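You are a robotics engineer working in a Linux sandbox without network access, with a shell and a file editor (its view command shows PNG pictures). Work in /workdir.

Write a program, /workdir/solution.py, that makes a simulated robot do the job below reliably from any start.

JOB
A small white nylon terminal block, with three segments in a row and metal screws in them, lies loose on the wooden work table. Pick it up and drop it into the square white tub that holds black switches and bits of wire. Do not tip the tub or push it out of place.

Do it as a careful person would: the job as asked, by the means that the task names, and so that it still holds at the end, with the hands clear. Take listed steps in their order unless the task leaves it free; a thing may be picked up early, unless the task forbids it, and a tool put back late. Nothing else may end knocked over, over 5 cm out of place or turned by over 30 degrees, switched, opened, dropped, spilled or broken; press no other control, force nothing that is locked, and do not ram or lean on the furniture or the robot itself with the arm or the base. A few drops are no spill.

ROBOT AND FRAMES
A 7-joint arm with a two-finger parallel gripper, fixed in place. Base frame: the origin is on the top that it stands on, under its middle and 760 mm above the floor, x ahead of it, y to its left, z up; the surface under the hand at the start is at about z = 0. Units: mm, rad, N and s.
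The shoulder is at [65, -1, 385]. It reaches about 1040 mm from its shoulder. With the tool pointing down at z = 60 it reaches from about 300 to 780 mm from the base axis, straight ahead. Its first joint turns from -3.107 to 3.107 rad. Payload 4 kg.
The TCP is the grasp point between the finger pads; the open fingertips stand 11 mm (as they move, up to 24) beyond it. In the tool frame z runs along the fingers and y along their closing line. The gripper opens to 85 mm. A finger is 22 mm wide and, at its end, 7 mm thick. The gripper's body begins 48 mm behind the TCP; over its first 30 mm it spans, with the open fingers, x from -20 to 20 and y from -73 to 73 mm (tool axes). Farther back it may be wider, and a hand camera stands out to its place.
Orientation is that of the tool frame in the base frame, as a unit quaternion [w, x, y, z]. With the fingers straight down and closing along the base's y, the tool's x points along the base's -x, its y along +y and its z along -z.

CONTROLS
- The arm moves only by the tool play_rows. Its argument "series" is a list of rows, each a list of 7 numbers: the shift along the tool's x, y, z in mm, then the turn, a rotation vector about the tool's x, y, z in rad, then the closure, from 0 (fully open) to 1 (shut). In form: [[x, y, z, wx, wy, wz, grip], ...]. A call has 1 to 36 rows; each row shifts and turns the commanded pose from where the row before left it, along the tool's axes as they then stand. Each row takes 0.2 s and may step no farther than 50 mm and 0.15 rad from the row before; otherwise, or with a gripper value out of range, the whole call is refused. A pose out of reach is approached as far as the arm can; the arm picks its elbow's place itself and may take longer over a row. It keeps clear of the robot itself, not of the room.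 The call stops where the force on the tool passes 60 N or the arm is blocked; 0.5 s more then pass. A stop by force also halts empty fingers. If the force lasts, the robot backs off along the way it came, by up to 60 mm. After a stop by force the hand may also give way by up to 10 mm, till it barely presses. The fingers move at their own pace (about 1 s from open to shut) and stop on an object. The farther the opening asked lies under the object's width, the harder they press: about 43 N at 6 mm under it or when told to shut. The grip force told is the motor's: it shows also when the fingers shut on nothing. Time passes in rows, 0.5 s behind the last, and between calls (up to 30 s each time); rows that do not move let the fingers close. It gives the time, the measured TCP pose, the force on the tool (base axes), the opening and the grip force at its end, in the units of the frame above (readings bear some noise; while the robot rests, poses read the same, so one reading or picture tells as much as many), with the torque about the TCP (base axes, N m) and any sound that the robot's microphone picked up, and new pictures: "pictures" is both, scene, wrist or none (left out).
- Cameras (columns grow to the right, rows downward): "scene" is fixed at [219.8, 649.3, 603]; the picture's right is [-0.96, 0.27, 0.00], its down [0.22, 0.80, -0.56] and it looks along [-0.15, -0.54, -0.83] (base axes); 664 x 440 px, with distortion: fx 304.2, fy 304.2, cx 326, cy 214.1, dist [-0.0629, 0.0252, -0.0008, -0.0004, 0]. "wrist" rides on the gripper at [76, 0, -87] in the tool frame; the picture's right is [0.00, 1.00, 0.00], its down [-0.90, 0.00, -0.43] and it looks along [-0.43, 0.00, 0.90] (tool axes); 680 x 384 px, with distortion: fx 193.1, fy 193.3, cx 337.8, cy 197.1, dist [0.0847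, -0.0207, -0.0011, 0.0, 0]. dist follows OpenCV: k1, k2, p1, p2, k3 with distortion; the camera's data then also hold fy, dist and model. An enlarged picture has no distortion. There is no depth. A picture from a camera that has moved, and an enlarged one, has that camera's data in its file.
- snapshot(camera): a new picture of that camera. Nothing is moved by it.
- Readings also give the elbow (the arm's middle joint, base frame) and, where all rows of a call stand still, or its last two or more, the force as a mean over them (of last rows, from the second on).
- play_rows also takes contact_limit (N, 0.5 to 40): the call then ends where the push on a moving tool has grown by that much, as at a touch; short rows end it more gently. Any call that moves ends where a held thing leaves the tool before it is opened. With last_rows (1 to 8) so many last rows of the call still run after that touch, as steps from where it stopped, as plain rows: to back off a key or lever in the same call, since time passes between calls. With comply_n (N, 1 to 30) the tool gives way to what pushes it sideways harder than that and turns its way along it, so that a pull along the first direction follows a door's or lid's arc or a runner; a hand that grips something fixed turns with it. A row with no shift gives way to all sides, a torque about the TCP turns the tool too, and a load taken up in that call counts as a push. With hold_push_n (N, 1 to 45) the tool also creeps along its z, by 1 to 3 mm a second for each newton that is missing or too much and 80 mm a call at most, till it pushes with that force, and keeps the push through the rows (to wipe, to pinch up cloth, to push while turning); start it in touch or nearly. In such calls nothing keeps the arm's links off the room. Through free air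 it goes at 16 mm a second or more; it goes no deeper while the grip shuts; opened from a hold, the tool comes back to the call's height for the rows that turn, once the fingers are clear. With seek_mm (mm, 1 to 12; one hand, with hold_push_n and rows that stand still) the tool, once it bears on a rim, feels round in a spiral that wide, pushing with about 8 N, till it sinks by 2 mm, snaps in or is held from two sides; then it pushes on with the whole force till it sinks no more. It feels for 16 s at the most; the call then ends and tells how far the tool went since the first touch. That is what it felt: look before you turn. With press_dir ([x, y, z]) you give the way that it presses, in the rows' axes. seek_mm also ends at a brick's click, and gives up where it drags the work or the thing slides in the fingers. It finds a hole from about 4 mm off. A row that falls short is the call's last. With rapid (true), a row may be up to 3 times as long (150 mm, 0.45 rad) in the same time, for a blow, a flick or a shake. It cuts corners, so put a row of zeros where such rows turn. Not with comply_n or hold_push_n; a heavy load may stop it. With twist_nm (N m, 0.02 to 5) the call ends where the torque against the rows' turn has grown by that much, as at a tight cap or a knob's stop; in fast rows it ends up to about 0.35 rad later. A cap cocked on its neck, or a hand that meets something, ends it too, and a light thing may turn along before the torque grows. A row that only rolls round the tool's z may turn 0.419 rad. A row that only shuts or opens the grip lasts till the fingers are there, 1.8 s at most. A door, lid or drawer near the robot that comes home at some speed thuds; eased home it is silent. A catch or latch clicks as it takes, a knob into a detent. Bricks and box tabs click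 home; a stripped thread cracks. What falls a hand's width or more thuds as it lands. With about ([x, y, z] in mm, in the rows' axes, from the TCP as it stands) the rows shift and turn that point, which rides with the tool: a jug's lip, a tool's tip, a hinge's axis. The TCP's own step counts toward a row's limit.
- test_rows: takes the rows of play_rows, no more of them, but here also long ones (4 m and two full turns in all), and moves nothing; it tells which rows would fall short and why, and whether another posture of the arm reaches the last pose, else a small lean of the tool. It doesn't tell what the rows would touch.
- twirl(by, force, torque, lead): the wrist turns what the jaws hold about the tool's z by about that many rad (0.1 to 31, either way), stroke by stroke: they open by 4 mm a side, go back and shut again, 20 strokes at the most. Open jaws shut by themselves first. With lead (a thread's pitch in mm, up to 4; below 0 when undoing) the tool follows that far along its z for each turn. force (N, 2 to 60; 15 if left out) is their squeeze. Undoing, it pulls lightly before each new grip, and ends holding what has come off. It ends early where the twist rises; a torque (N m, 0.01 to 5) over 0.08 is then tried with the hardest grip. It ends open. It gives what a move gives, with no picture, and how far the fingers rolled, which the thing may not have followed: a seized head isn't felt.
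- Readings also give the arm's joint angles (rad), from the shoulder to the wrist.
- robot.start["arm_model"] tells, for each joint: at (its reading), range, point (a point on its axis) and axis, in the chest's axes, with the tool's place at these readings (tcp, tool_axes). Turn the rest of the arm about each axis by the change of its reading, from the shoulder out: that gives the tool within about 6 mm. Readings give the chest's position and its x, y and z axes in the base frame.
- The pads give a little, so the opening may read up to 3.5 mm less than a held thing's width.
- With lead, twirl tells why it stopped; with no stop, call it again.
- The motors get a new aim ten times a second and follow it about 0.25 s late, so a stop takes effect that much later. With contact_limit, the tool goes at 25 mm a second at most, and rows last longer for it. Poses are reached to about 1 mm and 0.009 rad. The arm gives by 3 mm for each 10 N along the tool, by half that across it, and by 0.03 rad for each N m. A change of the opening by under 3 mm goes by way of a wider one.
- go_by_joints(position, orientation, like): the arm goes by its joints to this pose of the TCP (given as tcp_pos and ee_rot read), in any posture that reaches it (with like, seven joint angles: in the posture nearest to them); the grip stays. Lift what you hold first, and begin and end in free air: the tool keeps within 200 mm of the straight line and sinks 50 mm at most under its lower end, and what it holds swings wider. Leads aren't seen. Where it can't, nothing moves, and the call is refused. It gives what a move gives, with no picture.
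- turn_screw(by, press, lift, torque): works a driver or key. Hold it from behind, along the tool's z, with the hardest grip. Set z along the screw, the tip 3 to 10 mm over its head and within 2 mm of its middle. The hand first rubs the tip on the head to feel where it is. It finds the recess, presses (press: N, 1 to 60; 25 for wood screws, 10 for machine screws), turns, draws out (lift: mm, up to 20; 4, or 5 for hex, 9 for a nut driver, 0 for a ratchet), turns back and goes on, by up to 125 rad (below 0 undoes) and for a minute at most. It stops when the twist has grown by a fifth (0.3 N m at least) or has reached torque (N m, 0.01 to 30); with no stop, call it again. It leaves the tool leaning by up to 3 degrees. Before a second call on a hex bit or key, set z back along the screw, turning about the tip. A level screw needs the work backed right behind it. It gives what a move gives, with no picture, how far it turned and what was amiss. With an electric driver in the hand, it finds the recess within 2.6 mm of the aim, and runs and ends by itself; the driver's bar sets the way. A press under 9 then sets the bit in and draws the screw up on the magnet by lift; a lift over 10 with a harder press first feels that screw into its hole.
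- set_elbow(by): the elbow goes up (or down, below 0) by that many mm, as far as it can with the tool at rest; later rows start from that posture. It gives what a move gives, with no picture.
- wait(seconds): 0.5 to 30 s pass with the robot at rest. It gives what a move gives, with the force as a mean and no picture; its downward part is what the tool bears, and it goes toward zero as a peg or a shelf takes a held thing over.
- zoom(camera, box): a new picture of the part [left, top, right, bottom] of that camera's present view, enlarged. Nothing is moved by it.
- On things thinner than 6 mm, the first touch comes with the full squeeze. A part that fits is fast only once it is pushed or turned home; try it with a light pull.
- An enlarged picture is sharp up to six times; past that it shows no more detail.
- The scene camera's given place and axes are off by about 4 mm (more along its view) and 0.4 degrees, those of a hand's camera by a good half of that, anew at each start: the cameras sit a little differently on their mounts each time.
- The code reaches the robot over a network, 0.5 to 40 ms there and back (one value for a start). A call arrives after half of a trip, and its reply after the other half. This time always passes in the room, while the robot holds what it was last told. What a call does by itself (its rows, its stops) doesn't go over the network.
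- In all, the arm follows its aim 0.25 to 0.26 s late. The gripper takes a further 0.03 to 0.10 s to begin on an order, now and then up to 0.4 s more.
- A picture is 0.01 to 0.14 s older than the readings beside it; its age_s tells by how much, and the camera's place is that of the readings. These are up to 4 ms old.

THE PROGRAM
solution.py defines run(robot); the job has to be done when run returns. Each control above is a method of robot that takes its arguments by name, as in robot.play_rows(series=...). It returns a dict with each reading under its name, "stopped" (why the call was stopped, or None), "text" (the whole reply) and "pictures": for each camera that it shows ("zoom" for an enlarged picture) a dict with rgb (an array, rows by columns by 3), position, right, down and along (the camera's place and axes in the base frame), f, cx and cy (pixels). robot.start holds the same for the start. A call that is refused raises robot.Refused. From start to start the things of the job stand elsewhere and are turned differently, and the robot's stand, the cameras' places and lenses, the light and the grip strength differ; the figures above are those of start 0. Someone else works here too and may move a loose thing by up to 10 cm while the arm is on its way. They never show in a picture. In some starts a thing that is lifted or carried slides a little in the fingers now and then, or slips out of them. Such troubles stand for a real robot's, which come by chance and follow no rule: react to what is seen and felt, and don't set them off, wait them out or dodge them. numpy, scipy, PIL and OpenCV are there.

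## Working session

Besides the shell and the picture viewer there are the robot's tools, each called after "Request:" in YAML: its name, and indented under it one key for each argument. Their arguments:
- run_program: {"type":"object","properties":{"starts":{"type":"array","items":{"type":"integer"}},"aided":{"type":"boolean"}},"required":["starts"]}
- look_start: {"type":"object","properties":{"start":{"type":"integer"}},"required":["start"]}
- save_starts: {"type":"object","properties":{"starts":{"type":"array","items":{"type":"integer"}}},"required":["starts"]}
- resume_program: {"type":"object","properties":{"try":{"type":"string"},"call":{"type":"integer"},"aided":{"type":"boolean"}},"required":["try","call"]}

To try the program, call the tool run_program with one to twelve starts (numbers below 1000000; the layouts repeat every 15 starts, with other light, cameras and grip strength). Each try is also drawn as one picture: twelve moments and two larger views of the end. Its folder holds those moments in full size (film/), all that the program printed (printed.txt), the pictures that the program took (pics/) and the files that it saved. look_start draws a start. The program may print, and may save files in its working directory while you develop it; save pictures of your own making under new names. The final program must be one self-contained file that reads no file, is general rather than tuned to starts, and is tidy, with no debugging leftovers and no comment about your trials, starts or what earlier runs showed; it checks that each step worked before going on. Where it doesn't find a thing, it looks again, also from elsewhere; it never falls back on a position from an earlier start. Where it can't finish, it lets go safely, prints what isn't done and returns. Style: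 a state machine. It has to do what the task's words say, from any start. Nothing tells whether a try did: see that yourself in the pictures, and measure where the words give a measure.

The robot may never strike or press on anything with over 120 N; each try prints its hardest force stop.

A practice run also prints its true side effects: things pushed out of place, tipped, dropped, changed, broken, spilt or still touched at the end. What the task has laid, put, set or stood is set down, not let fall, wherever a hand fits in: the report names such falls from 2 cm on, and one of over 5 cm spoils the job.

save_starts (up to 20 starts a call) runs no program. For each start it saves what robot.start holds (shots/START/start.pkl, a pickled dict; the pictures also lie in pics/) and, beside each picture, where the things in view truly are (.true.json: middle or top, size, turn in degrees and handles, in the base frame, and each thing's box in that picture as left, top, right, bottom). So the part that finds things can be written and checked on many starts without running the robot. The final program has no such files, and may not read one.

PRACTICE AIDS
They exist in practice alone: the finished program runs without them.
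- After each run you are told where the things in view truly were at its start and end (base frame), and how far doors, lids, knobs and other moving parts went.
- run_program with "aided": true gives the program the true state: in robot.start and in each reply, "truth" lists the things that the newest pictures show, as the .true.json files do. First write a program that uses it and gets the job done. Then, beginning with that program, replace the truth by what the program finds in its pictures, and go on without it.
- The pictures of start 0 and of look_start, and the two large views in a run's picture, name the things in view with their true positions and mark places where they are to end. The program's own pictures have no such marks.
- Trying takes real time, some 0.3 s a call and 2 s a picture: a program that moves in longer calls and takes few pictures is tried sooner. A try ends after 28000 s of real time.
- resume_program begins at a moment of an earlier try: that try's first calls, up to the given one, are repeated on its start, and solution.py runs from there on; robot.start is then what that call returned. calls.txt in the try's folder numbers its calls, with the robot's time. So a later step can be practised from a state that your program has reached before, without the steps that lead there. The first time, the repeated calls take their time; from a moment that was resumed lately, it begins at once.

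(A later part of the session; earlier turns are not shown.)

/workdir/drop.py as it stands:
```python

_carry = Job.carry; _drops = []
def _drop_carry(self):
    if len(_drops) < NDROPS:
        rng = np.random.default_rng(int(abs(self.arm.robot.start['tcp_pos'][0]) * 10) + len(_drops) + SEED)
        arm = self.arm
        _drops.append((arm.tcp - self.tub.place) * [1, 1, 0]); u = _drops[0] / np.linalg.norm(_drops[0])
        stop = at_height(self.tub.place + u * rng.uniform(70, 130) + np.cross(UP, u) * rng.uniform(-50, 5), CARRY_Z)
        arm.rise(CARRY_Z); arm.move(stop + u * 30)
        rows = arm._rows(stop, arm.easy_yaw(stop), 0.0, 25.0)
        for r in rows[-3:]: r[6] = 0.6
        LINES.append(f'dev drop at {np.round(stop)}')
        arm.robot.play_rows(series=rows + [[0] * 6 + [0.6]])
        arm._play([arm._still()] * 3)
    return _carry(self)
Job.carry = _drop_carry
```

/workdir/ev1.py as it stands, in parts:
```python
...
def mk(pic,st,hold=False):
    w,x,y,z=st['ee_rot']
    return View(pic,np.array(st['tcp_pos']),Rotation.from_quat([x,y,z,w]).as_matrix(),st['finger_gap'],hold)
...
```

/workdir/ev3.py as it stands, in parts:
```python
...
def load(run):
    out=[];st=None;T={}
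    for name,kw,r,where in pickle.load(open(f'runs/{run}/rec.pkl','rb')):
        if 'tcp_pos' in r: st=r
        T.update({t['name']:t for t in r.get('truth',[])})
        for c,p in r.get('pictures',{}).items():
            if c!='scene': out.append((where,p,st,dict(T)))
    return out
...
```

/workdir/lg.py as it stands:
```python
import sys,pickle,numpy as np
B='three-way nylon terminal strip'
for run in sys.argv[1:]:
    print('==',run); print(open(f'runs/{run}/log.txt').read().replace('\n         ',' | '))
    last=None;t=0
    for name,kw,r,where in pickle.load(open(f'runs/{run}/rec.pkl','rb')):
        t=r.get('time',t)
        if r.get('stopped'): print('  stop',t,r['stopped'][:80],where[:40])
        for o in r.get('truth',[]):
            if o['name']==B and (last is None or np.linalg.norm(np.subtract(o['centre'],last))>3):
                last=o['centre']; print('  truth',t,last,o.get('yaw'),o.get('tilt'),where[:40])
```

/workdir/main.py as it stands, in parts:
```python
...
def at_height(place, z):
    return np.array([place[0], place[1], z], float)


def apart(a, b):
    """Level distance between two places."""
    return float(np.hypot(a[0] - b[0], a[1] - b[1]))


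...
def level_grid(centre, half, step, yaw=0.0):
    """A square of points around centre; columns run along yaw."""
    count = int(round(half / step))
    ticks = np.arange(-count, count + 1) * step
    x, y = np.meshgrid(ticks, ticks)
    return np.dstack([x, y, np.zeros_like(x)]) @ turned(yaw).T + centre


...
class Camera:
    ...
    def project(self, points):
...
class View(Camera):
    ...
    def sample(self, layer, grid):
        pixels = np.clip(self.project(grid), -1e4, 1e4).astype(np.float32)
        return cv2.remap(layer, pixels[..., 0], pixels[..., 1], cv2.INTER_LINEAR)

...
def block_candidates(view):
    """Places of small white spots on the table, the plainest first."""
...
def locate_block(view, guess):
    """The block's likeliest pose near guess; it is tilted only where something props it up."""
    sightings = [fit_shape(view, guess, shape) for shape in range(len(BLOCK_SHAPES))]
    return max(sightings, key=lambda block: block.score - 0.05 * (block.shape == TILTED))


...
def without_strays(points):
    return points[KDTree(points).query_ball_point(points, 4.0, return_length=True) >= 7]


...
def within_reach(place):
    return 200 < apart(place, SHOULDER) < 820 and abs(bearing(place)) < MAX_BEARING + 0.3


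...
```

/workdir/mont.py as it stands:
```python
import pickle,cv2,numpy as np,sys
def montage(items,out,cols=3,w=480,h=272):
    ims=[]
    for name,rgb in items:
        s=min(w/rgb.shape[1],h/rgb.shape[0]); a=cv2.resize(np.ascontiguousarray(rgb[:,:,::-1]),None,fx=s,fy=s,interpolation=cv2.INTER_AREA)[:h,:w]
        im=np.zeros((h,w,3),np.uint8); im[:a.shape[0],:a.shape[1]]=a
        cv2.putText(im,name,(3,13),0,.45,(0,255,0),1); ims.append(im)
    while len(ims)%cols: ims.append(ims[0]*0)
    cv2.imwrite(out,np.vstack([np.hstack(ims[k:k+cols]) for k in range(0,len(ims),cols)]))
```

Request:
run_program:
  starts: [9]
  aided: true

```text
start 9: the program ran to its end; ended at 239 s after 110 calls; force stops 0; side effects: none; picture: runs/016_start9/film.png
truly, at the start (base frame, mm): three-way nylon terminal strip middle [358.0, 528.0, 8.0], turned 16.0 degrees; white parts tub middle [174.0, 392.0, 34.0], turned -128.0 degrees; blackened bulb middle [508.0, 221.0, 88.0], turned -135.0 degrees; frosted box lid middle [373.0, 274.0, 6.0], turned -140.0 degrees; cream plug middle [194.0, 300.0, 7.0], turned -106.0 degrees; thick grey cable middle [310.0, 409.0, 7.0]; cream plug cover middle [197.0, 267.0, 9.0], turned -133.0 degrees; white flush socket middle [166.0, 270.0, 12.0], turned -107.0 degrees; thin black wire middle [185.0, 396.0, 17.0]; screw connector middle [205.0, 373.0, 5.0], turned -124.0 degrees; black cord grip middle [175.0, 295.0, 4.0], turned -107.0 degrees; neon indicator lamp middle [185.0, 360.0, 6.0], turned 92.0 degrees; thick white cable middle [277.0, 426.0, 5.0]; rocker switch middle [170.0, 356.0, 9.0], turned -149.0 degrees; teal screwdriver middle [174.0, 128.0, 11.0], turned -134.0 degrees; clear lamp flex middle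 [122.0, 311.0, 15.0]
truly, at the end (base frame, mm): three-way nylon terminal strip middle [429.0, 593.0, 8.0], turned 14.0 degrees; white parts tub middle [174.0, 392.0, 34.0], turned -128.0 degrees; blue sorting tub middle [346.0, 665.0, 25.0], turned -135.0 degrees; stripped grey cable end middle [295.0, 518.0, 4.0], turned 119.0 degrees; stripped grey cable end middle [400.0, 438.0, 4.0], turned 177.0 degrees; stripped white cable end middle [373.0, 421.0, 3.0], turned 177.0 degrees; sanding block middle [421.0, 788.0, 15.0], turned -135.0 degrees; thick grey cable middle [310.0, 409.0, 7.0]; stripped white cable end middle [216.0, 532.0, 3.0], turned 147.0 degrees; thick white cable middle [277.0, 426.0, 5.0]; contacts drawer middle [661.0, 758.0, 175.0], slid to 0.0 (shut 0.0, open 125.0); terminals drawer middle [593.0, 827.0, 175.0], slid to 0.0 (shut 0.0, open 125.0); wood screws drawer middle [661.0, 758.0, 102.0], slid to 0.0 (shut 0.0, open 125.0); tape drawer middle [593.0, 827.0, 102.0], slid to 0.0 (shut 0.0, open 125.0); wire nuts drawer middle [661.0, 758.0, 248.0], slid to 0.0 (shut 0.0, open 125.0); fuses drawer middle [593.0, 827.0, 248.0], slid to -0.0 (shut 0.0, open 125.0)
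truly, parts that move: contacts drawer slides from 0 (shut) to 125 (open) mm: 0 at the start, 0 to 0 on the way, 0 at the end; terminals drawer slides from 0 (shut) to 125 (open) mm: 0 at the start, 0 to 0 on the way, 0 at the end; wire nuts drawer slides from 0 (shut) to 125 (open) mm: 0 at the start, 0 to 0 on the way, 0 at the end; fuses drawer slides from 0 (shut) to 125 (open) mm: -0 at the start, -0 to -0 on the way, -0 at the end; wood screws drawer slides from 0 (shut) to 125 (open) mm: 0 at the start, 0 to 0 on the way, 0 at the end; glands drawer slides from 0 (shut) to 125 (open) mm: 0 at the start, 0 to 0 on the way, 0 at the end; bolts drawer slides from 0 (shut) to 125 (open) mm: 0 at the start, 0 to 0 on the way, 0 at the end; washers drawer slides from 0 (shut) to 125 (open) mm: 0 at the start, 0 to 0 on the way, 0 at the end
Not done: the block is not known to be in the tub, because the tub was not found. 14 states 1 retreats 0 recovers 0 get_clear
```

```bash
cd /workdir; python3 lg.py 016_start9 | cut -c1-200 | tail -22; (cat main.py rec.py; echo 'NDROPS=4; SEED=50'; cat drop.py) > solution.py
```

```text
  truth 123.2 [171.0, 359.0, 263.0] -88.0 0 _play<move<camera_over<sight_tub<find_tu
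  truth 126.2 [326.0, 320.0, 264.0] -112.0 1 _play<move<camera_over<survey<find_tub
  truth 131.3 [159.0, 360.0, 261.0] -111.0 0 _play<move<camera_over<sight_tub<find_tu
  truth 133.5 [168.0, 361.0, 262.0] -111.0 0 _play<move<camera_over<sight_tub<find_tu
  truth 136.2 [84.0, 417.0, 262.0] -111.0 0 _play<move<camera_over<survey<find_tub
  truth 140.9 [157.0, 363.0, 263.0] -111.0 0 _play<move<camera_over<sight_tub<find_tu
  truth 143.0 [162.0, 363.0, 263.0] -111.0 0 _play<move<camera_over<sight_tub<find_tu
  truth 147.5 [463.0, 115.0, 264.0] -146.0 0 _play<move<camera_over<survey<find_tub
  truth 154.2 [145.0, 372.0, 266.0] -146.0 1 _play<move<camera_over<sight_tub<find_tu
  truth 160.2 [452.0, -132.0, 265.0] 180.0 0 _play<move<camera_over<survey<find_tub
  truth 169.1 [46.0, 418.0, 261.0] -77.0 1 _play<move<camera_over<survey<find_tub
  truth 174.4 [180.0, 356.0, 263.0] -77.0 0 _play<move<camera_over<sight_tub<find_tu
  truth 178.3 [453.0, 479.0, 265.0] -111.0 1 _play<move<camera_over<survey<find_tub
  truth 184.1 [159.0, 370.0, 261.0] -111.0 0 _play<move<camera_over<sight_tub<find_tu
  truth 187.4 [224.0, 593.0, 263.0] -111.0 0 _play<move<camera_over<survey<find_tub
  truth 194.7 [605.0, 286.0, 261.0] -134.0 1 _play<move<camera_over<survey<find_tub
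  truth 201.7 [151.0, 365.0, 263.0] -134.0 0 _play<move<camera_over<sight_tub<find_tu
  truth 203.9 [150.0, 372.0, 263.0] -134.0 0 _play<move<camera_over<sight_tub<find_tu
  truth 210.7 [674.0, 52.0, 259.0] -157.0 0 _play<move<camera_over<survey<find_tub
  truth 220.2 [45.0, 619.0, 268.0] -100.0 0 _play<move<camera_over<survey<find_tub
  truth 227.7 [430.0, 590.0, 109.0] 14.0 0 _play<move<give_up<g<run
  truth 233.1 [429.0, 593.0, 9.0] 14.0 0 _play<feel<g<give_up<g
```

Request:
run_program:
  starts: [34,40,35,39,46,44]
  aided: true

```text
start 34: the program ran to its end; ended at 370 s after 242 calls; force stops 0; side effects: none; picture: runs/017_start34/film.png
truly, at the start (base frame, mm): three-way nylon terminal strip middle [361.0, 516.0, 8.0], turned -171.0 degrees; white parts tub middle [174.0, 392.0, 34.0], turned -128.0 degrees; blackened bulb middle [508.0, 221.0, 88.0], turned -135.0 degrees; thick grey cable middle [310.0, 409.0, 7.0]; thick white cable middle [277.0, 426.0, 5.0]; frosted box lid middle [373.0, 274.0, 6.0], turned -140.0 degrees; stripped grey cable end middle [295.0, 518.0, 4.0], turned 119.0 degrees; thin black wire middle [185.0, 396.0, 17.0]; brown batten lamp holder middle [508.0, 221.0, 33.0], turned -135.0 degrees; grey spade connector middle [200.0, 389.0, 4.0], turned -115.0 degrees; plug contact middle [195.0, 408.0, 4.0], turned -39.0 degrees; grey spade connector middle [191.0, 379.0, 4.0], turned 168.0 degrees; thin red-brown wire middle [181.0, 361.0, 12.0]; neon indicator lamp middle [185.0, 360.0, 6.0], turned 92.0 degrees; plug contact middle [178.0, 392.0, 4.0], turned -165.0 degrees; lever switch middle [168.0, 417.0, 9.0], turned 65.0 degrees
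truly, at the end (base frame, mm): three-way nylon terminal strip middle [299.0, 440.0, 13.0], turned 102.0 degrees; white parts tub middle [174.0, 392.0, 34.0], turned -128.0 degrees; blackened bulb middle [508.0, 221.0, 88.0], turned -135.0 degrees; knobs drawer middle [799.0, 621.0, 248.0], slid to 0.0 (shut 0.0, open 125.0); bolts drawer middle [730.0, 690.0, 248.0], slid to 0.0 (shut 0.0, open 125.0); ferrules drawer middle [799.0, 621.0, 175.0], slid to 0.0 (shut 0.0, open 125.0); brown batten lamp holder middle [508.0, 221.0, 33.0], turned -135.0 degrees; glands drawer middle [730.0, 690.0, 175.0], slid to 0.0 (shut 0.0, open 125.0); nuts drawer middle [799.0, 621.0, 102.0], slid to 0.0 (shut 0.0, open 125.0); wire nuts drawer middle [661.0, 758.0, 248.0], slid to 0.0 (shut 0.0, open 125.0); washers drawer middle [730.0, 690.0, 102.0], slid to 0.0 (shut 0.0, open 125.0); frosted box lid middle [373.0, 274.0, 6.0], turned -140.0 degrees; contacts drawer middle [661.0, 758.0, 175.0], slid to 0.0 (shut 0.0, open 125.0); thick grey cable middle [310.0, 409.0, 7.0]; black charger middle [450.0, 178.0, 8.0], turned 40.0 degrees; grommets drawer middle [799.0, 621.0, 29.0], slid to 0.0 (shut 0.0, open 125.0)
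truly, parts that move: fuses drawer slides from 0 (shut) to 125 (open) mm: -0 at the start, -0 to -0 on the way, -0 at the end; wire nuts drawer slides from 0 (shut) to 125 (open) mm: 0 at the start, 0 to 0 on the way, 0 at the end; terminals drawer slides from 0 (shut) to 125 (open) mm: 0 at the start, 0 to 0 on the way, 0 at the end; contacts drawer slides from 0 (shut) to 125 (open) mm: 0 at the start, 0 to 0 on the way, 0 at the end; bolts drawer slides from 0 (shut) to 125 (open) mm: 0 at the start, 0 to 0 on the way, 0 at the end; tape drawer slides from 0 (shut) to 125 (open) mm: 0 at the start, 0 to 0 on the way, 0 at the end; wood screws drawer slides from 0 (shut) to 125 (open) mm: 0 at the start, 0 to 0 on the way, 0 at the end; knobs drawer slides from 0 (shut) to 125 (open) mm: 0 at the start, 0 to 0 on the way, 0 at the end
Not done: the block is not known to be in the tub, because the block was not found. 18 states 0 retreats 2 recovers 0 get_clear

start 40: the program ran to its end; ended at 426 s after 248 calls; force stops 0; side effects: none; picture: runs/017_start40/film.png
truly, at the start (base frame, mm): three-way nylon terminal strip middle [387.0, 508.0, 8.0], turned -36.0 degrees; white parts tub middle [174.0, 392.0, 34.0], turned -128.0 degrees; thick grey cable middle [310.0, 409.0, 7.0]; thick white cable middle [277.0, 426.0, 5.0]; blackened bulb middle [508.0, 221.0, 88.0], turned -135.0 degrees; stripped grey cable end middle [294.0, 518.0, 4.0], turned 119.0 degrees; frosted box lid middle [373.0, 275.0, 6.0], turned -140.0 degrees; thin black wire middle [185.0, 396.0, 17.0]; grey spade connector middle [200.0, 389.0, 4.0], turned -115.0 degrees; screw connector middle [205.0, 373.0, 5.0], turned -124.0 degrees; plug contact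 middle [200.0, 419.0, 4.0], turned -35.0 degrees; plug contact middle [195.0, 408.0, 4.0], turned -39.0 degrees; grey spade connector middle [191.0, 379.0, 4.0], turned 168.0 degrees; thin red-brown wire middle [181.0, 361.0, 12.0]; lever switch middle [168.0, 417.0, 9.0], turned 65.0 degrees; neon indicator lamp middle [184.0, 360.0, 6.0], turned 92.0 degrees
truly, at the end (base frame, mm): three-way nylon terminal strip middle [185.0, 380.0, 25.0], turned -39.0 degrees; white parts tub middle [174.0, 392.0, 34.0], turned -128.0 degrees; thin black wire middle [185.0, 396.0, 17.0]; rocker switch middle [170.0, 356.0, 9.0], turned -149.0 degrees; thin red-brown wire middle [180.0, 361.0, 7.0]; ochre wire middle [152.0, 395.0, 11.0]; insulating disc middle [157.0, 419.0, 13.0], turned -129.0 degrees; thin tan wire middle [146.0, 415.0, 15.0]; neon indicator lamp middle [184.0, 360.0, 6.0], turned 92.0 degrees; screw connector middle [205.0, 373.0, 5.0], turned -124.0 degrees; lever switch middle [168.0, 417.0, 9.0], turned 65.0 degrees; push switch middle [145.0, 382.0, 10.0], turned -103.0 degrees; grey spade connector middle [200.0, 389.0, 4.0], turned -115.0 degrees; plug contact middle [217.0, 391.0, 5.0], turned -126.0 degrees; plug contact middle [178.0, 392.0, 4.0], turned -165.0 degrees; plug contact middle [195.0, 408.0, 4.0], turned -39.0 degrees
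truly, parts that move: contacts drawer slides from 0 (shut) to 125 (open) mm: 0 at the start, 0 to 0 on the way, 0 at the end; wood screws drawer slides from 0 (shut) to 125 (open) mm: 0 at the start, 0 to 0 on the way, 0 at the end
Done: the block lies in the tub. 43 states 0 retreats 4 recovers 0 get_clear

start 35: the program ran to its end; ended at 286 s after 167 calls; force stops 0; side effects: none; picture: runs/017_start35/film.png
truly, at the start (base frame, mm): three-way nylon terminal strip middle [257.0, 562.0, 8.0], turned -27.0 degrees; white parts tub middle [174.0, 392.0, 34.0], turned -128.0 degrees; thick grey cable middle [310.0, 409.0, 7.0]; thick white cable middle [277.0, 426.0, 5.0]; frosted box lid middle [373.0, 274.0, 6.0], turned -140.0 degrees; blackened bulb middle [508.0, 221.0, 88.0], turned -135.0 degrees; thin black wire middle [185.0, 396.0, 17.0]; cream plug middle [194.0, 300.0, 7.0], turned -106.0 degrees; thin red-brown wire middle [181.0, 361.0, 12.0]; screw connector middle [205.0, 373.0, 5.0], turned -124.0 degrees; neon indicator lamp middle [185.0, 360.0, 6.0], turned 92.0 degrees; grey spade connector middle [200.0, 389.0, 4.0], turned -115.0 degrees; cream plug cover middle [197.0, 267.0, 9.0], turned -133.0 degrees; rocker switch middle [170.0, 356.0, 9.0], turned -149.0 degrees; plug contact middle [195.0, 408.0, 4.0], turned -39.0 degrees; white flush socket middle [166.0, 270.0, 12.0], turned -107.0 degrees
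truly, at the end (base frame, mm): three-way nylon terminal strip middle [176.0, 386.0, 27.0], turned -34.0 degrees; white parts tub middle [174.0, 392.0, 34.0], turned -128.0 degrees; thin black wire middle [185.0, 396.0, 17.0]; thin red-brown wire middle [181.0, 361.0, 12.0]; rocker switch middle [170.0, 356.0, 9.0], turned -149.0 degrees; ochre wire middle [152.0, 395.0, 11.0]; insulating disc middle [157.0, 419.0, 13.0], turned -130.0 degrees; thin tan wire middle [146.0, 415.0, 15.0]; neon indicator lamp middle [185.0, 360.0, 6.0], turned 92.0 degrees; screw connector middle [205.0, 373.0, 5.0], turned -124.0 degrees; grey spade connector middle [191.0, 379.0, 4.0], turned 168.0 degrees; push switch middle [145.0, 382.0, 10.0], turned -103.0 degrees; lever switch middle [168.0, 417.0, 9.0], turned 65.0 degrees; grey spade connector middle [200.0, 389.0, 4.0], turned -115.0 degrees; plug contact middle [217.0, 391.0, 5.0], turned -126.0 degrees; plug contact middle [178.0, 392.0, 4.0], turned -165.0 degrees
Done: the block lies in the tub. 33 states 0 retreats 4 recovers 0 get_clear

start 39: the program ran to its end; ended at 340 s after 198 calls; force stops 0; side effects: none; picture: runs/017_start39/film.png
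truly, at the start (base frame, mm): three-way nylon terminal strip middle [358.0, 528.0, 8.0], turned 16.0 degrees; white parts tub middle [174.0, 392.0, 34.0], turned -128.0 degrees; thick white cable middle [277.0, 426.0, 5.0]; thin black wire middle [185.0, 396.0, 17.0]; thick grey cable middle [310.0, 409.0, 7.0]; plug contact middle [200.0, 419.0, 4.0], turned -35.0 degrees; grey spade connector middle [174.0, 434.0, 7.0], turned 59.0 degrees; lever switch middle [168.0, 417.0, 9.0], turned 65.0 degrees; insulating disc middle [157.0, 419.0, 13.0], turned -129.0 degrees; plug contact middle [195.0, 408.0, 4.0], turned -39.0 degrees; grey spade connector middle [164.0, 440.0, 4.0], turned -129.0 degrees; grey spade connector middle [200.0, 389.0, 4.0], turned -115.0 degrees; thin tan wire middle [146.0, 415.0, 15.0]; plug contact middle [178.0, 392.0, 4.0], turned -165.0 degrees; ochre wire middle [152.0, 395.0, 11.0]; screw connector middle [205.0, 373.0, 5.0], turned -124.0 degrees
truly, at the end (base frame, mm): three-way nylon terminal strip middle [190.0, 381.0, 23.0], turned 49.0 degrees; white parts tub middle [174.0, 392.0, 34.0], turned -128.0 degrees; thin black wire middle [185.0, 396.0, 17.0]; thin red-brown wire middle [181.0, 361.0, 12.0]; rocker switch middle [170.0, 356.0, 9.0], turned -149.0 degrees; ochre wire middle [152.0, 394.0, 11.0]; insulating disc middle [157.0, 419.0, 13.0], turned -130.0 degrees; thin tan wire middle [146.0, 415.0, 15.0]; neon indicator lamp middle [184.0, 360.0, 6.0], turned 92.0 degrees; screw connector middle [205.0, 373.0, 5.0], turned -124.0 degrees; push switch middle [145.0, 382.0, 10.0], turned -103.0 degrees; lever switch middle [168.0, 417.0, 9.0], turned 65.0 degrees; grey spade connector middle [199.0, 390.0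, 4.0], turned -115.0 degrees; plug contact middle [217.0, 391.0, 5.0], turned -126.0 degrees; plug contact middle [178.0, 392.0, 4.0], turned -165.0 degrees; yellow wire middle [149.0, 394.0, 7.0]
Done: the block lies in the tub. 38 states 1 retreats 4 recovers 0 get_clear

start 46: the program ran to its end; ended at 398 s after 250 calls; force stops 0; side effects: stripway on the floor; picture: runs/017_start46/film.png
truly, at the start (base frame, mm): three-way nylon terminal strip middle [321.0, 581.0, 8.0], turned -67.0 degrees; white parts tub middle [209.0, 357.0, 34.0], turned -128.0 degrees; black three-way adapter middle [97.0, 328.0, 18.0], turned -123.0 degrees; black flat plug middle [119.0, 352.0, 7.0], turned -145.0 degrees; white three-way adapter middle [123.0, 298.0, 17.0], turned -117.0 degrees; black extension lead middle [68.0, 319.0, 3.0]; push switch middle [180.0, 347.0, 10.0], turned -103.0 degrees; lever switch middle [203.0, 382.0, 9.0], turned 65.0 degrees; thin black wire middle [220.0, 361.0, 17.0]; dimmer slider middle [-35.0, 248.0, 34.0], slid to 18.4 (shut 0.0, open 40.0); clear lamp flex middle [158.0, 276.0, 15.0]; rocker switch middle [205.0, 321.0, 9.0], turned -149.0 degrees; grey cord sleeve middle [108.0, 259.0, 5.0], turned -134.0 degrees; braided sleeving middle [135.0, 265.0, 6.0]; translucent connector housing middle [172.0, 288.0, 5.0], turned -94.0 degrees; white lamp holder middle [98.0, 211.0, 19.0], turned 39.0 degrees
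truly, at the end (base frame, mm): white parts tub middle [209.0, 357.0, 34.0], turned -128.0 degrees; blackened bulb middle [543.0, 185.0, 88.0], turned -135.0 degrees; ferrules drawer middle [834.0, 586.0, 175.0], slid to 0.0 (shut 0.0, open 125.0); thick grey cable middle [345.0, 374.0, 7.0]; blue sorting tub middle [382.0, 629.0, 25.0], turned -135.0 degrees; thick white cable middle [312.0, 390.0, 5.0]; brown batten lamp holder middle [543.0, 185.0, 33.0], turned -135.0 degrees; frosted box lid middle [409.0, 239.0, 6.0], turned -140.0 degrees; roses drawer middle [697.0, 723.0, 29.0], slid to 0.0 (shut 0.0, open 125.0); black charger middle [485.0, 143.0, 8.0], turned 40.0 degrees; sanding block middle [456.0, 753.0, 15.0], turned -135.0 degrees; thin black wire middle [220.0, 361.0, 17.0]; plugs drawer middle [628.0, 792.0, 29.0], slid to 0.0 (shut 0.0, open 125.0); plug-in night light middle [456.0, 103.0, 12.0], turned 48.0 degrees
truly, parts that move: dimmer slider slides from 0 (shut) to 40 (open) mm: 18.4 at the start, 18.4 to 18.4 on the way, 18.4 at the end; ferrules drawer slides from 0 (shut) to 125 (open) mm: 0 at the start, 0 to 0 on the way, 0 at the end; roses drawer slides from 0 (shut) to 125 (open) mm: 0 at the start, 0 to 0 on the way, 0 at the end; plugs drawer slides from 0 (shut) to 125 (open) mm: 0 at the start, 0 to 0 on the way, 0 at the end
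Not done: the block is not known to be in the tub, because the block was not found. 22 states 0 retreats 3 recovers 0 get_clear

start 44: the program ran to its end; ended at 345 s after 208 calls; force stops 0; side effects: none; picture: runs/017_start44/film.png
truly, at the start (base frame, mm): three-way nylon terminal strip middle [726.0, 151.0, 8.0], turned -157.0 degrees; white parts tub middle [400.0, 154.0, 34.0], turned -173.0 degrees; blackened bulb middle [515.0, -203.0, 88.0], turned -180.0 degrees; brown batten lamp holder middle [515.0, -203.0, 33.0], turned 180.0 degrees; black charger middle [444.0, -192.0, 8.0], turned -5.0 degrees; plug-in night light middle [396.0, -200.0, 12.0], turned 3.0 degrees; red insulating tape middle [335.0, -205.0, 10.0], turned 180.0 degrees; frosted box lid middle [458.0, -70.0, 6.0], turned 175.0 degrees; green sorting tub middle [232.0, -192.0, 25.0], turned 180.0 degrees
truly, at the end (base frame, mm): three-way nylon terminal strip middle [404.0, 151.0, 26.0], turned -91.0 degrees; white parts tub middle [400.0, 154.0, 34.0], turned -173.0 degrees; thin black wire middle [411.0, 149.0, 17.0]; thin red-brown wire middle [384.0, 127.0, 12.0]; rocker switch middle [372.0, 132.0, 9.0], turned 166.0 degrees; ochre wire middle [387.0, 172.0, 11.0]; insulating disc middle [407.0, 185.0, 13.0], turned -175.0 degrees; thin tan wire middle [397.0, 190.0, 15.0]; screw connector middle [409.0, 119.0, 5.0], turned -169.0 degrees; neon indicator lamp middle [385.0, 124.0, 6.0], turned 47.0 degrees; lever switch middle [414.0, 176.0, 9.0], turned 20.0 degrees; grey spade connector middle [403.0, 133.0, 4.0], turned 124.0 degrees; grey spade connector middle [417.0, 134.0, 4.0], turned -160.0 degrees; plug contact middle [430.0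, 123.0, 5.0], turned -171.0 degrees; push switch middle [373.0, 168.0, 10.0], turned -148.0 degrees; plug contact middle [427.0, 151.0, 4.0], turned -84.0 degrees
truly, parts that move: contacts drawer slides from 0 (shut) to 125 (open) mm: 0 at the start, 0 to 0 on the way, 0 at the end; wire nuts drawer slides from 0 (shut) to 125 (open) mm: 0 at the start, 0 to 0 on the way, 0 at the end; plugs drawer slides from 0 (shut) to 125 (open) mm: 0 at the start, 0 to 0 on the way, 0 at the end; glands drawer slides from 0 (shut) to 125 (open) mm: 0 at the start, 0 to 0 on the way, 0 at the end; bolts drawer slides from 0 (shut) to 125 (open) mm: 0 at the start, 0 to 0 on the way, 0 at the end; washers drawer slides from 0 (shut) to 125 (open) mm: 0 at the start, 0 to 0 on the way, 0 at the end; roses drawer slides from 0 (shut) to 125 (open) mm: 0 at the start, 0 to 0 on the way, 0 at the end; clips drawer slides from 0 (shut) to 125 (open) mm: 0 at the start, 0 to 0 on the way, 0 at the end
Done: the block lies in the tub. 33 states 0 retreats 4 recovers 0 get_clear
```

```bash
cd /workdir; python3 lg.py 017_start46 | grep -E "dev drop|truth|stop" | tail -9 | cut -c1-120; python3 lg.py 017_start34 | grep -E "dev drop|truth|stop" | tail -4 | cut -c1-120; cat > t8.py <<'E'
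from ev3 import *
L=load('017_start34'); it=[]; c=np.array([299,440,13.])
for w,p,st,T in L:
    if apart(T[B]['centre'],c)>3 or T[B]['centre'][2]>20: continue
    v=mk(p,st)
    if w.startswith('look<survey'):
        C=[g for g in block_candidates(v) if within_reach(g) and apart(g,[174,392])>41]
        r=[(i,round(apart(g,c))) for i,g in enumerate(C) if apart(g,c)<30]
        print(st['time'],np.round(v.eye),len(C),r)
        if len(it)<6: it.append((f"t{st['time']:.0f} {r}",v.sample(v.rgb,level_grid(c,60,.5)).astype(np.uint8)))
    elif 'spot_block' in w:
        px=v.project(c)
        if np.all(np.abs(px/v.size-.5)<.25):
            b=locate_block(v,at_height(c,7.5)); it.append((f"zoom {b.score:.2f} s{b.shape}",v.sample(v.rgb,level_grid(c,60,.5)).astype(np.uint8)))
montage(it[:12],'pics/a.png',6,241,241)
E
python3 t8.py
```

```text
  truth 117.7 [285.0, 505.0, 84.0] -40.0 90 _play<move<back_off<pick<g
  truth 119.5 [285.0, 506.0, 94.0] -40.0 90 _play<move<rise<_drop_carry<run
  truth 121.4 [277.0, 466.0, 94.0] -40.0 90 _play<move<_drop_carry<run<run
  truth 123.3 [264.0, 445.0, 8.0] -40.0 180 _drop_carry<run<run<run<<module>
  truth 172.8 [242.0, 471.0, 75.0] -50.0 179 _play<move<back_off<pick<g
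  truth 175.1 [235.0, 479.0, 90.0] -50.0 153 _play<move<rise<_drop_carry<run
  truth 176.8 [262.0, 465.0, 89.0] -49.0 153 _play<move<_drop_carry<run<run
  truth 178.6 [26.0, 716.0, -281.0] 19.0 12 _drop_carry<run<run<run<<module>
  truth 180.3 [-94.0, 797.0, -746.0] 97.0 90 _play<_drop_carry<run<run<run
  truth 115.8 [397.0, 456.0, 82.0] 96.0 179 _play<move<back_off<pick<g
  truth 117.5 [398.0, 457.0, 91.0] 96.0 180 _play<move<rise<_drop_carry<run
  truth 119.6 [316.0, 453.0, 94.0] 96.0 180 _play<move<_drop_carry<run<run
  truth 121.4 [299.0, 440.0, 13.0] 102.0 163 _drop_carry<run<run<run<<module>
133.5 [297. 473. 368.] 41 [(1, 1)]
140.7 [388. 651. 369.] 34 [(14, 13)]
148.2 [192. 644. 369.] 42 [(1, 8)]
155.3 [ 97. 466. 368.] 46 [(0, 9)]
166.3 [298. 474. 367.] 37 [(1, 0)]
173.6 [389. 649. 368.] 35 [(15, 13)]
180.9 [189. 644. 366.] 41 [(1, 10)]
187.8 [ 97. 467. 367.] 43 [(0, 10)]
194.9 [236. 349. 367.] 47 [(3, 11)]
201.9 [418. 302. 367.] 55 [(2, 16)]
209.2 [508. 476. 368.] 32 [(6, 15)]
216.6 [303. 459. 288.] 41 [(0, 1)]
227.2 [356. 557. 287.] 24 [(2, 0)]
237.9 [246. 552. 289.] 39 [(1, 4)]
249.1 [194. 456. 289.] 44 [(0, 11)]
260.6 [253. 362. 287.] 43 [(26, 11)]
272.1 [362. 365. 286.] 48 [(2, 14)]
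283.5 [413. 464. 288.] 34 [(4, 1)]
294.0 [309. 470. 366.] 46 [(1, 2)]
305.0 [404. 650. 369.] 27 [(1, 8)]
316.7 [126. 730. 369.] 46 [(4, 12)]
329.2 [ 55. 472. 368.] 41 [(0, 10)]
339.4 [248. 344. 367.] 49 [(4, 11)]
351.1 [495. 184. 367.] 55 [(2, 19), (10, 10)]
363.1 [631. 461. 368.] 21 [(7, 14)]
```

View /workdir/pics/a.png

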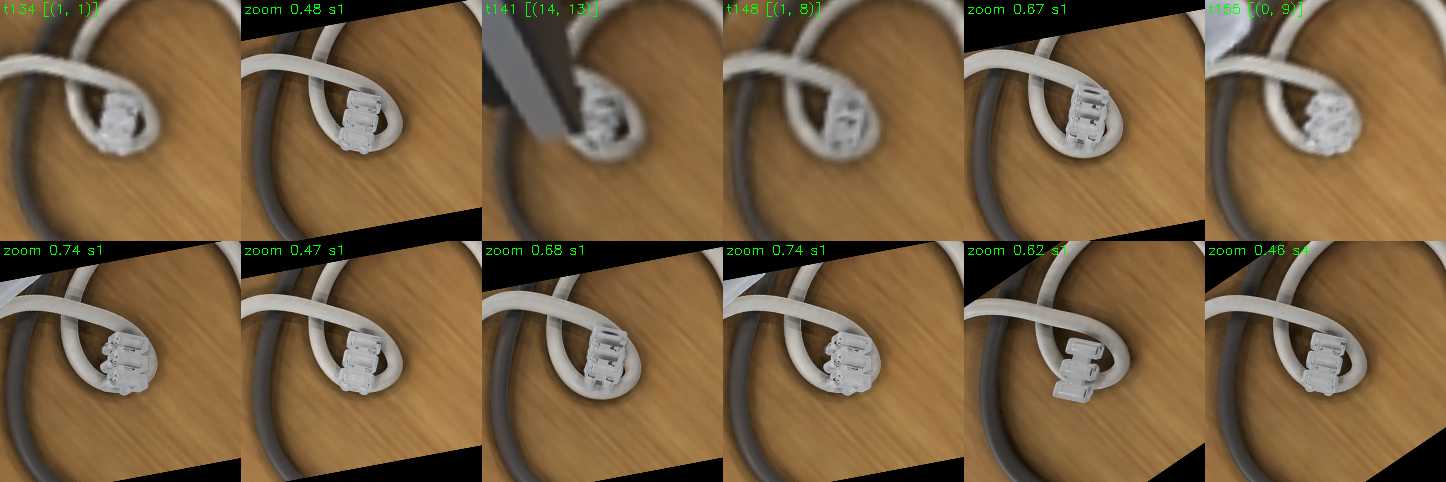

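```bash
cd /workdir; python3 -m pyflakes main.py; awk 'length>104{print FILENAME": "FNR": "length}' main.py; python3 - <<'E'
import main,numpy as np,ast,re
from main import *
e=np.zeros((0,3))
print(without_strays(e).shape, e[np.unique(np.round(e/2.5),axis=0,return_index=True)[1]].shape, KDTree(e).query(np.ones((2,3)))[0], KDTree(np.ones((2,3))).query(e)[0], KDTree(e).query(e)[0])
src=open('main.py').read(); names=set()
for n in ast.walk(ast.parse(src)):
    if isinstance(n,(ast.FunctionDef,ast.ClassDef)): names.add(n.name)
    if isinstance(n,ast.Name) and isinstance(n.ctx,ast.Store): names.add(n.id)
    if isinstance(n,ast.Attribute) and isinstance(n.ctx,ast.Store): names.add(n.attr)
print([n for n in names if len(re.findall(r'\b'+n+r'\b',src))<2])
E
sed -n 1,42p main.py; sed -n '/^class Sighting/,/^# ---.*the tub/p' main.py; sed -n '/^def match_block/,/^def segment/p;/^def fit_shape/,/^# ---/p' main.py
```

```text
main.py: 179: 106
main.py: 275: 107
main.py: 407: 106
main.py: 600: 106
main.py: 735: 111
main.py: 737: 113
main.py: 767: 112
main.py: 823: 112
main.py: 846: 112
main.py: 890: 105
(0, 3) (0, 3) [inf inf] [] []
['ON_SIDE']
"""Pick up the three-way terminal block and drop it into the white parts tub.

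Everything is found with the wrist camera.  The block and the tub are located by
matching their outlines, the block's neighbours by stereo from five viewpoints.
Lengths are in mm, angles in rad, and places are in the base frame unless noted.
"""
import itertools
from collections import Counter
from dataclasses import dataclass
from functools import cached_property

import cv2
import numpy as np
from numpy.lib.stride_tricks import sliding_window_view
from scipy import ndimage
from scipy.spatial import KDTree
from scipy.spatial.transform import Rotation

UP = np.array([0.0, 0.0, 1.0])

# The things of the job.
BLOCK_WIDTH, BLOCK_HEIGHT, BLOCK_PITCH = 17.0, 15.0, 9.9
TUB_RIM, TUB_FOOT, TUB_HEIGHT, TUB_FILL = 48.5, 41.0, 67.0, 18.0  # half sides, heights
CABLE_HEIGHT = 9.0

# The hand, in the tool frame.  Its outline is given by height above the fingertips.
FULL_GAP = 85.0
SHOULDER = np.array([60.0, 0.0, 0.0])  # on the first joint's axis, in the base frame
CAMERA = np.array([76.0, 0.0, -87.0])
HAND_LEVELS = [0, 6, 36, 40, 47, 60, 80, 95]
HAND_HALF_WIDTH = [11, 11, 11, 14, 14, 14, 17, 20]  # along x
HAND_THICKNESS = [8, 13.5, 13.5, 16, 31, 37, 46, 52]  # along y, from a pad's face outward

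# Heights of the TCP.
SURVEY_Z, INSPECT_Z, SAFE_Z, CARRY_Z, RELEASE_Z = 280.0, 200.0, 170.0, 112.0, 51.0

TUB_FIT = 0.45  # least outline fit of the tub, seen from above
LIKELY, SURE = 0.69, 0.85  # scores of a sighting of the block
MAX_BEARING = 1.6  # of a viewpoint, to either side; the robot's post stands farther round
MAX_VISITS = 12  # to any one state


class Sighting:
    place: np.ndarray
    yaw: float
    fit: float  # how well the outline fits, up to 1
    shape: int = 0
    score: float = 0.0  # for the block: the fit, with credit for its repeating segments


def best_match(view, guess, reach, half, step, poses, pattern, least_seen):
    """Slide pattern(yaw, shape), a list of (weight, layer, region), over the view near guess."""
    margin, count = int(round(half / step)), int(round(reach / step))
    grid = level_grid(guess, (margin + count) * step, step)
    seen = view.sample(view.clear, grid)
    if seen.mean() < 0.05:
        return Sighting(np.array(guess, float), 0.0, -1.0)

    def sums(layer, regions):
        return np.tensordot(sliding_window_view(layer, regions.shape[:2]), regions)

    fit = 0.0
    for terms in zip(*(pattern(*pose) for pose in poses)):
        weight, layer, _ = terms[0]
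        regions = np.dstack([region for _, _, region in terms])
        area = sums(seen, regions)
        mean = sums(view.sample(layer, grid) * seen, regions) / np.maximum(area, 1)
        fit = fit + weight * np.where(area > least_seen * regions.sum((0, 1)) + 1, mean, weight < 0)
    row, column, best = np.unravel_index(np.argmax(fit), fit.shape)
    yaw, shape = poses[best]
    return Sighting(grid[row + margin, column + margin], yaw, float(fit.max()), shape)


# ---------------------------------------------------------------- the tub
def match_block(view, guess, reach, step, poses):
    half = 27.0

    def pattern(yaw, shape):
        body = view.outline(BLOCK_SHAPES[shape], guess, yaw, half, step)
        near, far = grown(body, 3 / step), grown(body, 6 / step)
        return [(0.5, view.white, body), (-0.5, view.white, near - body),
                (0.5, view.intricate, body), (-0.5, view.intricate, far - near)]

    return best_match(view, guess, reach, half, step, poses, pattern, 0.5)


def segment_rhythm(view, block):
def fit_shape(view, guess, shape):
    """The best pose near guess of the block lying in one way."""
    yaws = np.radians(np.arange(0, 180 if shape in (UPRIGHT, ON_HEAD) else 360, 10))
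    rough = match_block(view, guess, 18.0, 1.0, [(yaw, shape) for yaw in yaws])
    yaws = rough.yaw + np.radians(np.arange(-8, 9, 2))
    block = match_block(view, rough.place, 2.4, 0.4, [(yaw, shape) for yaw in yaws])
    block.score = block.fit + (0.1 if shape == ON_END else 0.3 * segment_rhythm(view, block))
    return block


def locate_block(view, guess):
    """The block's likeliest pose near guess; it is tilted only where something props it up."""
    sightings = [fit_shape(view, guess, shape) for shape in range(len(BLOCK_SHAPES))]
    return max(sightings, key=lambda block: block.score - 0.05 * (block.shape == TILTED))


def block_is_there(view, block):
    now = match_block(view, block.place, 12.0, 0.8, [(block.yaw, block.shape)])
    return now.fit > 0.45 * block.fit and apart(now.place, block.place) < 4.5
# ---------------------------------------------------------------- room for the hand
python3.13: No module named pyflakes
```

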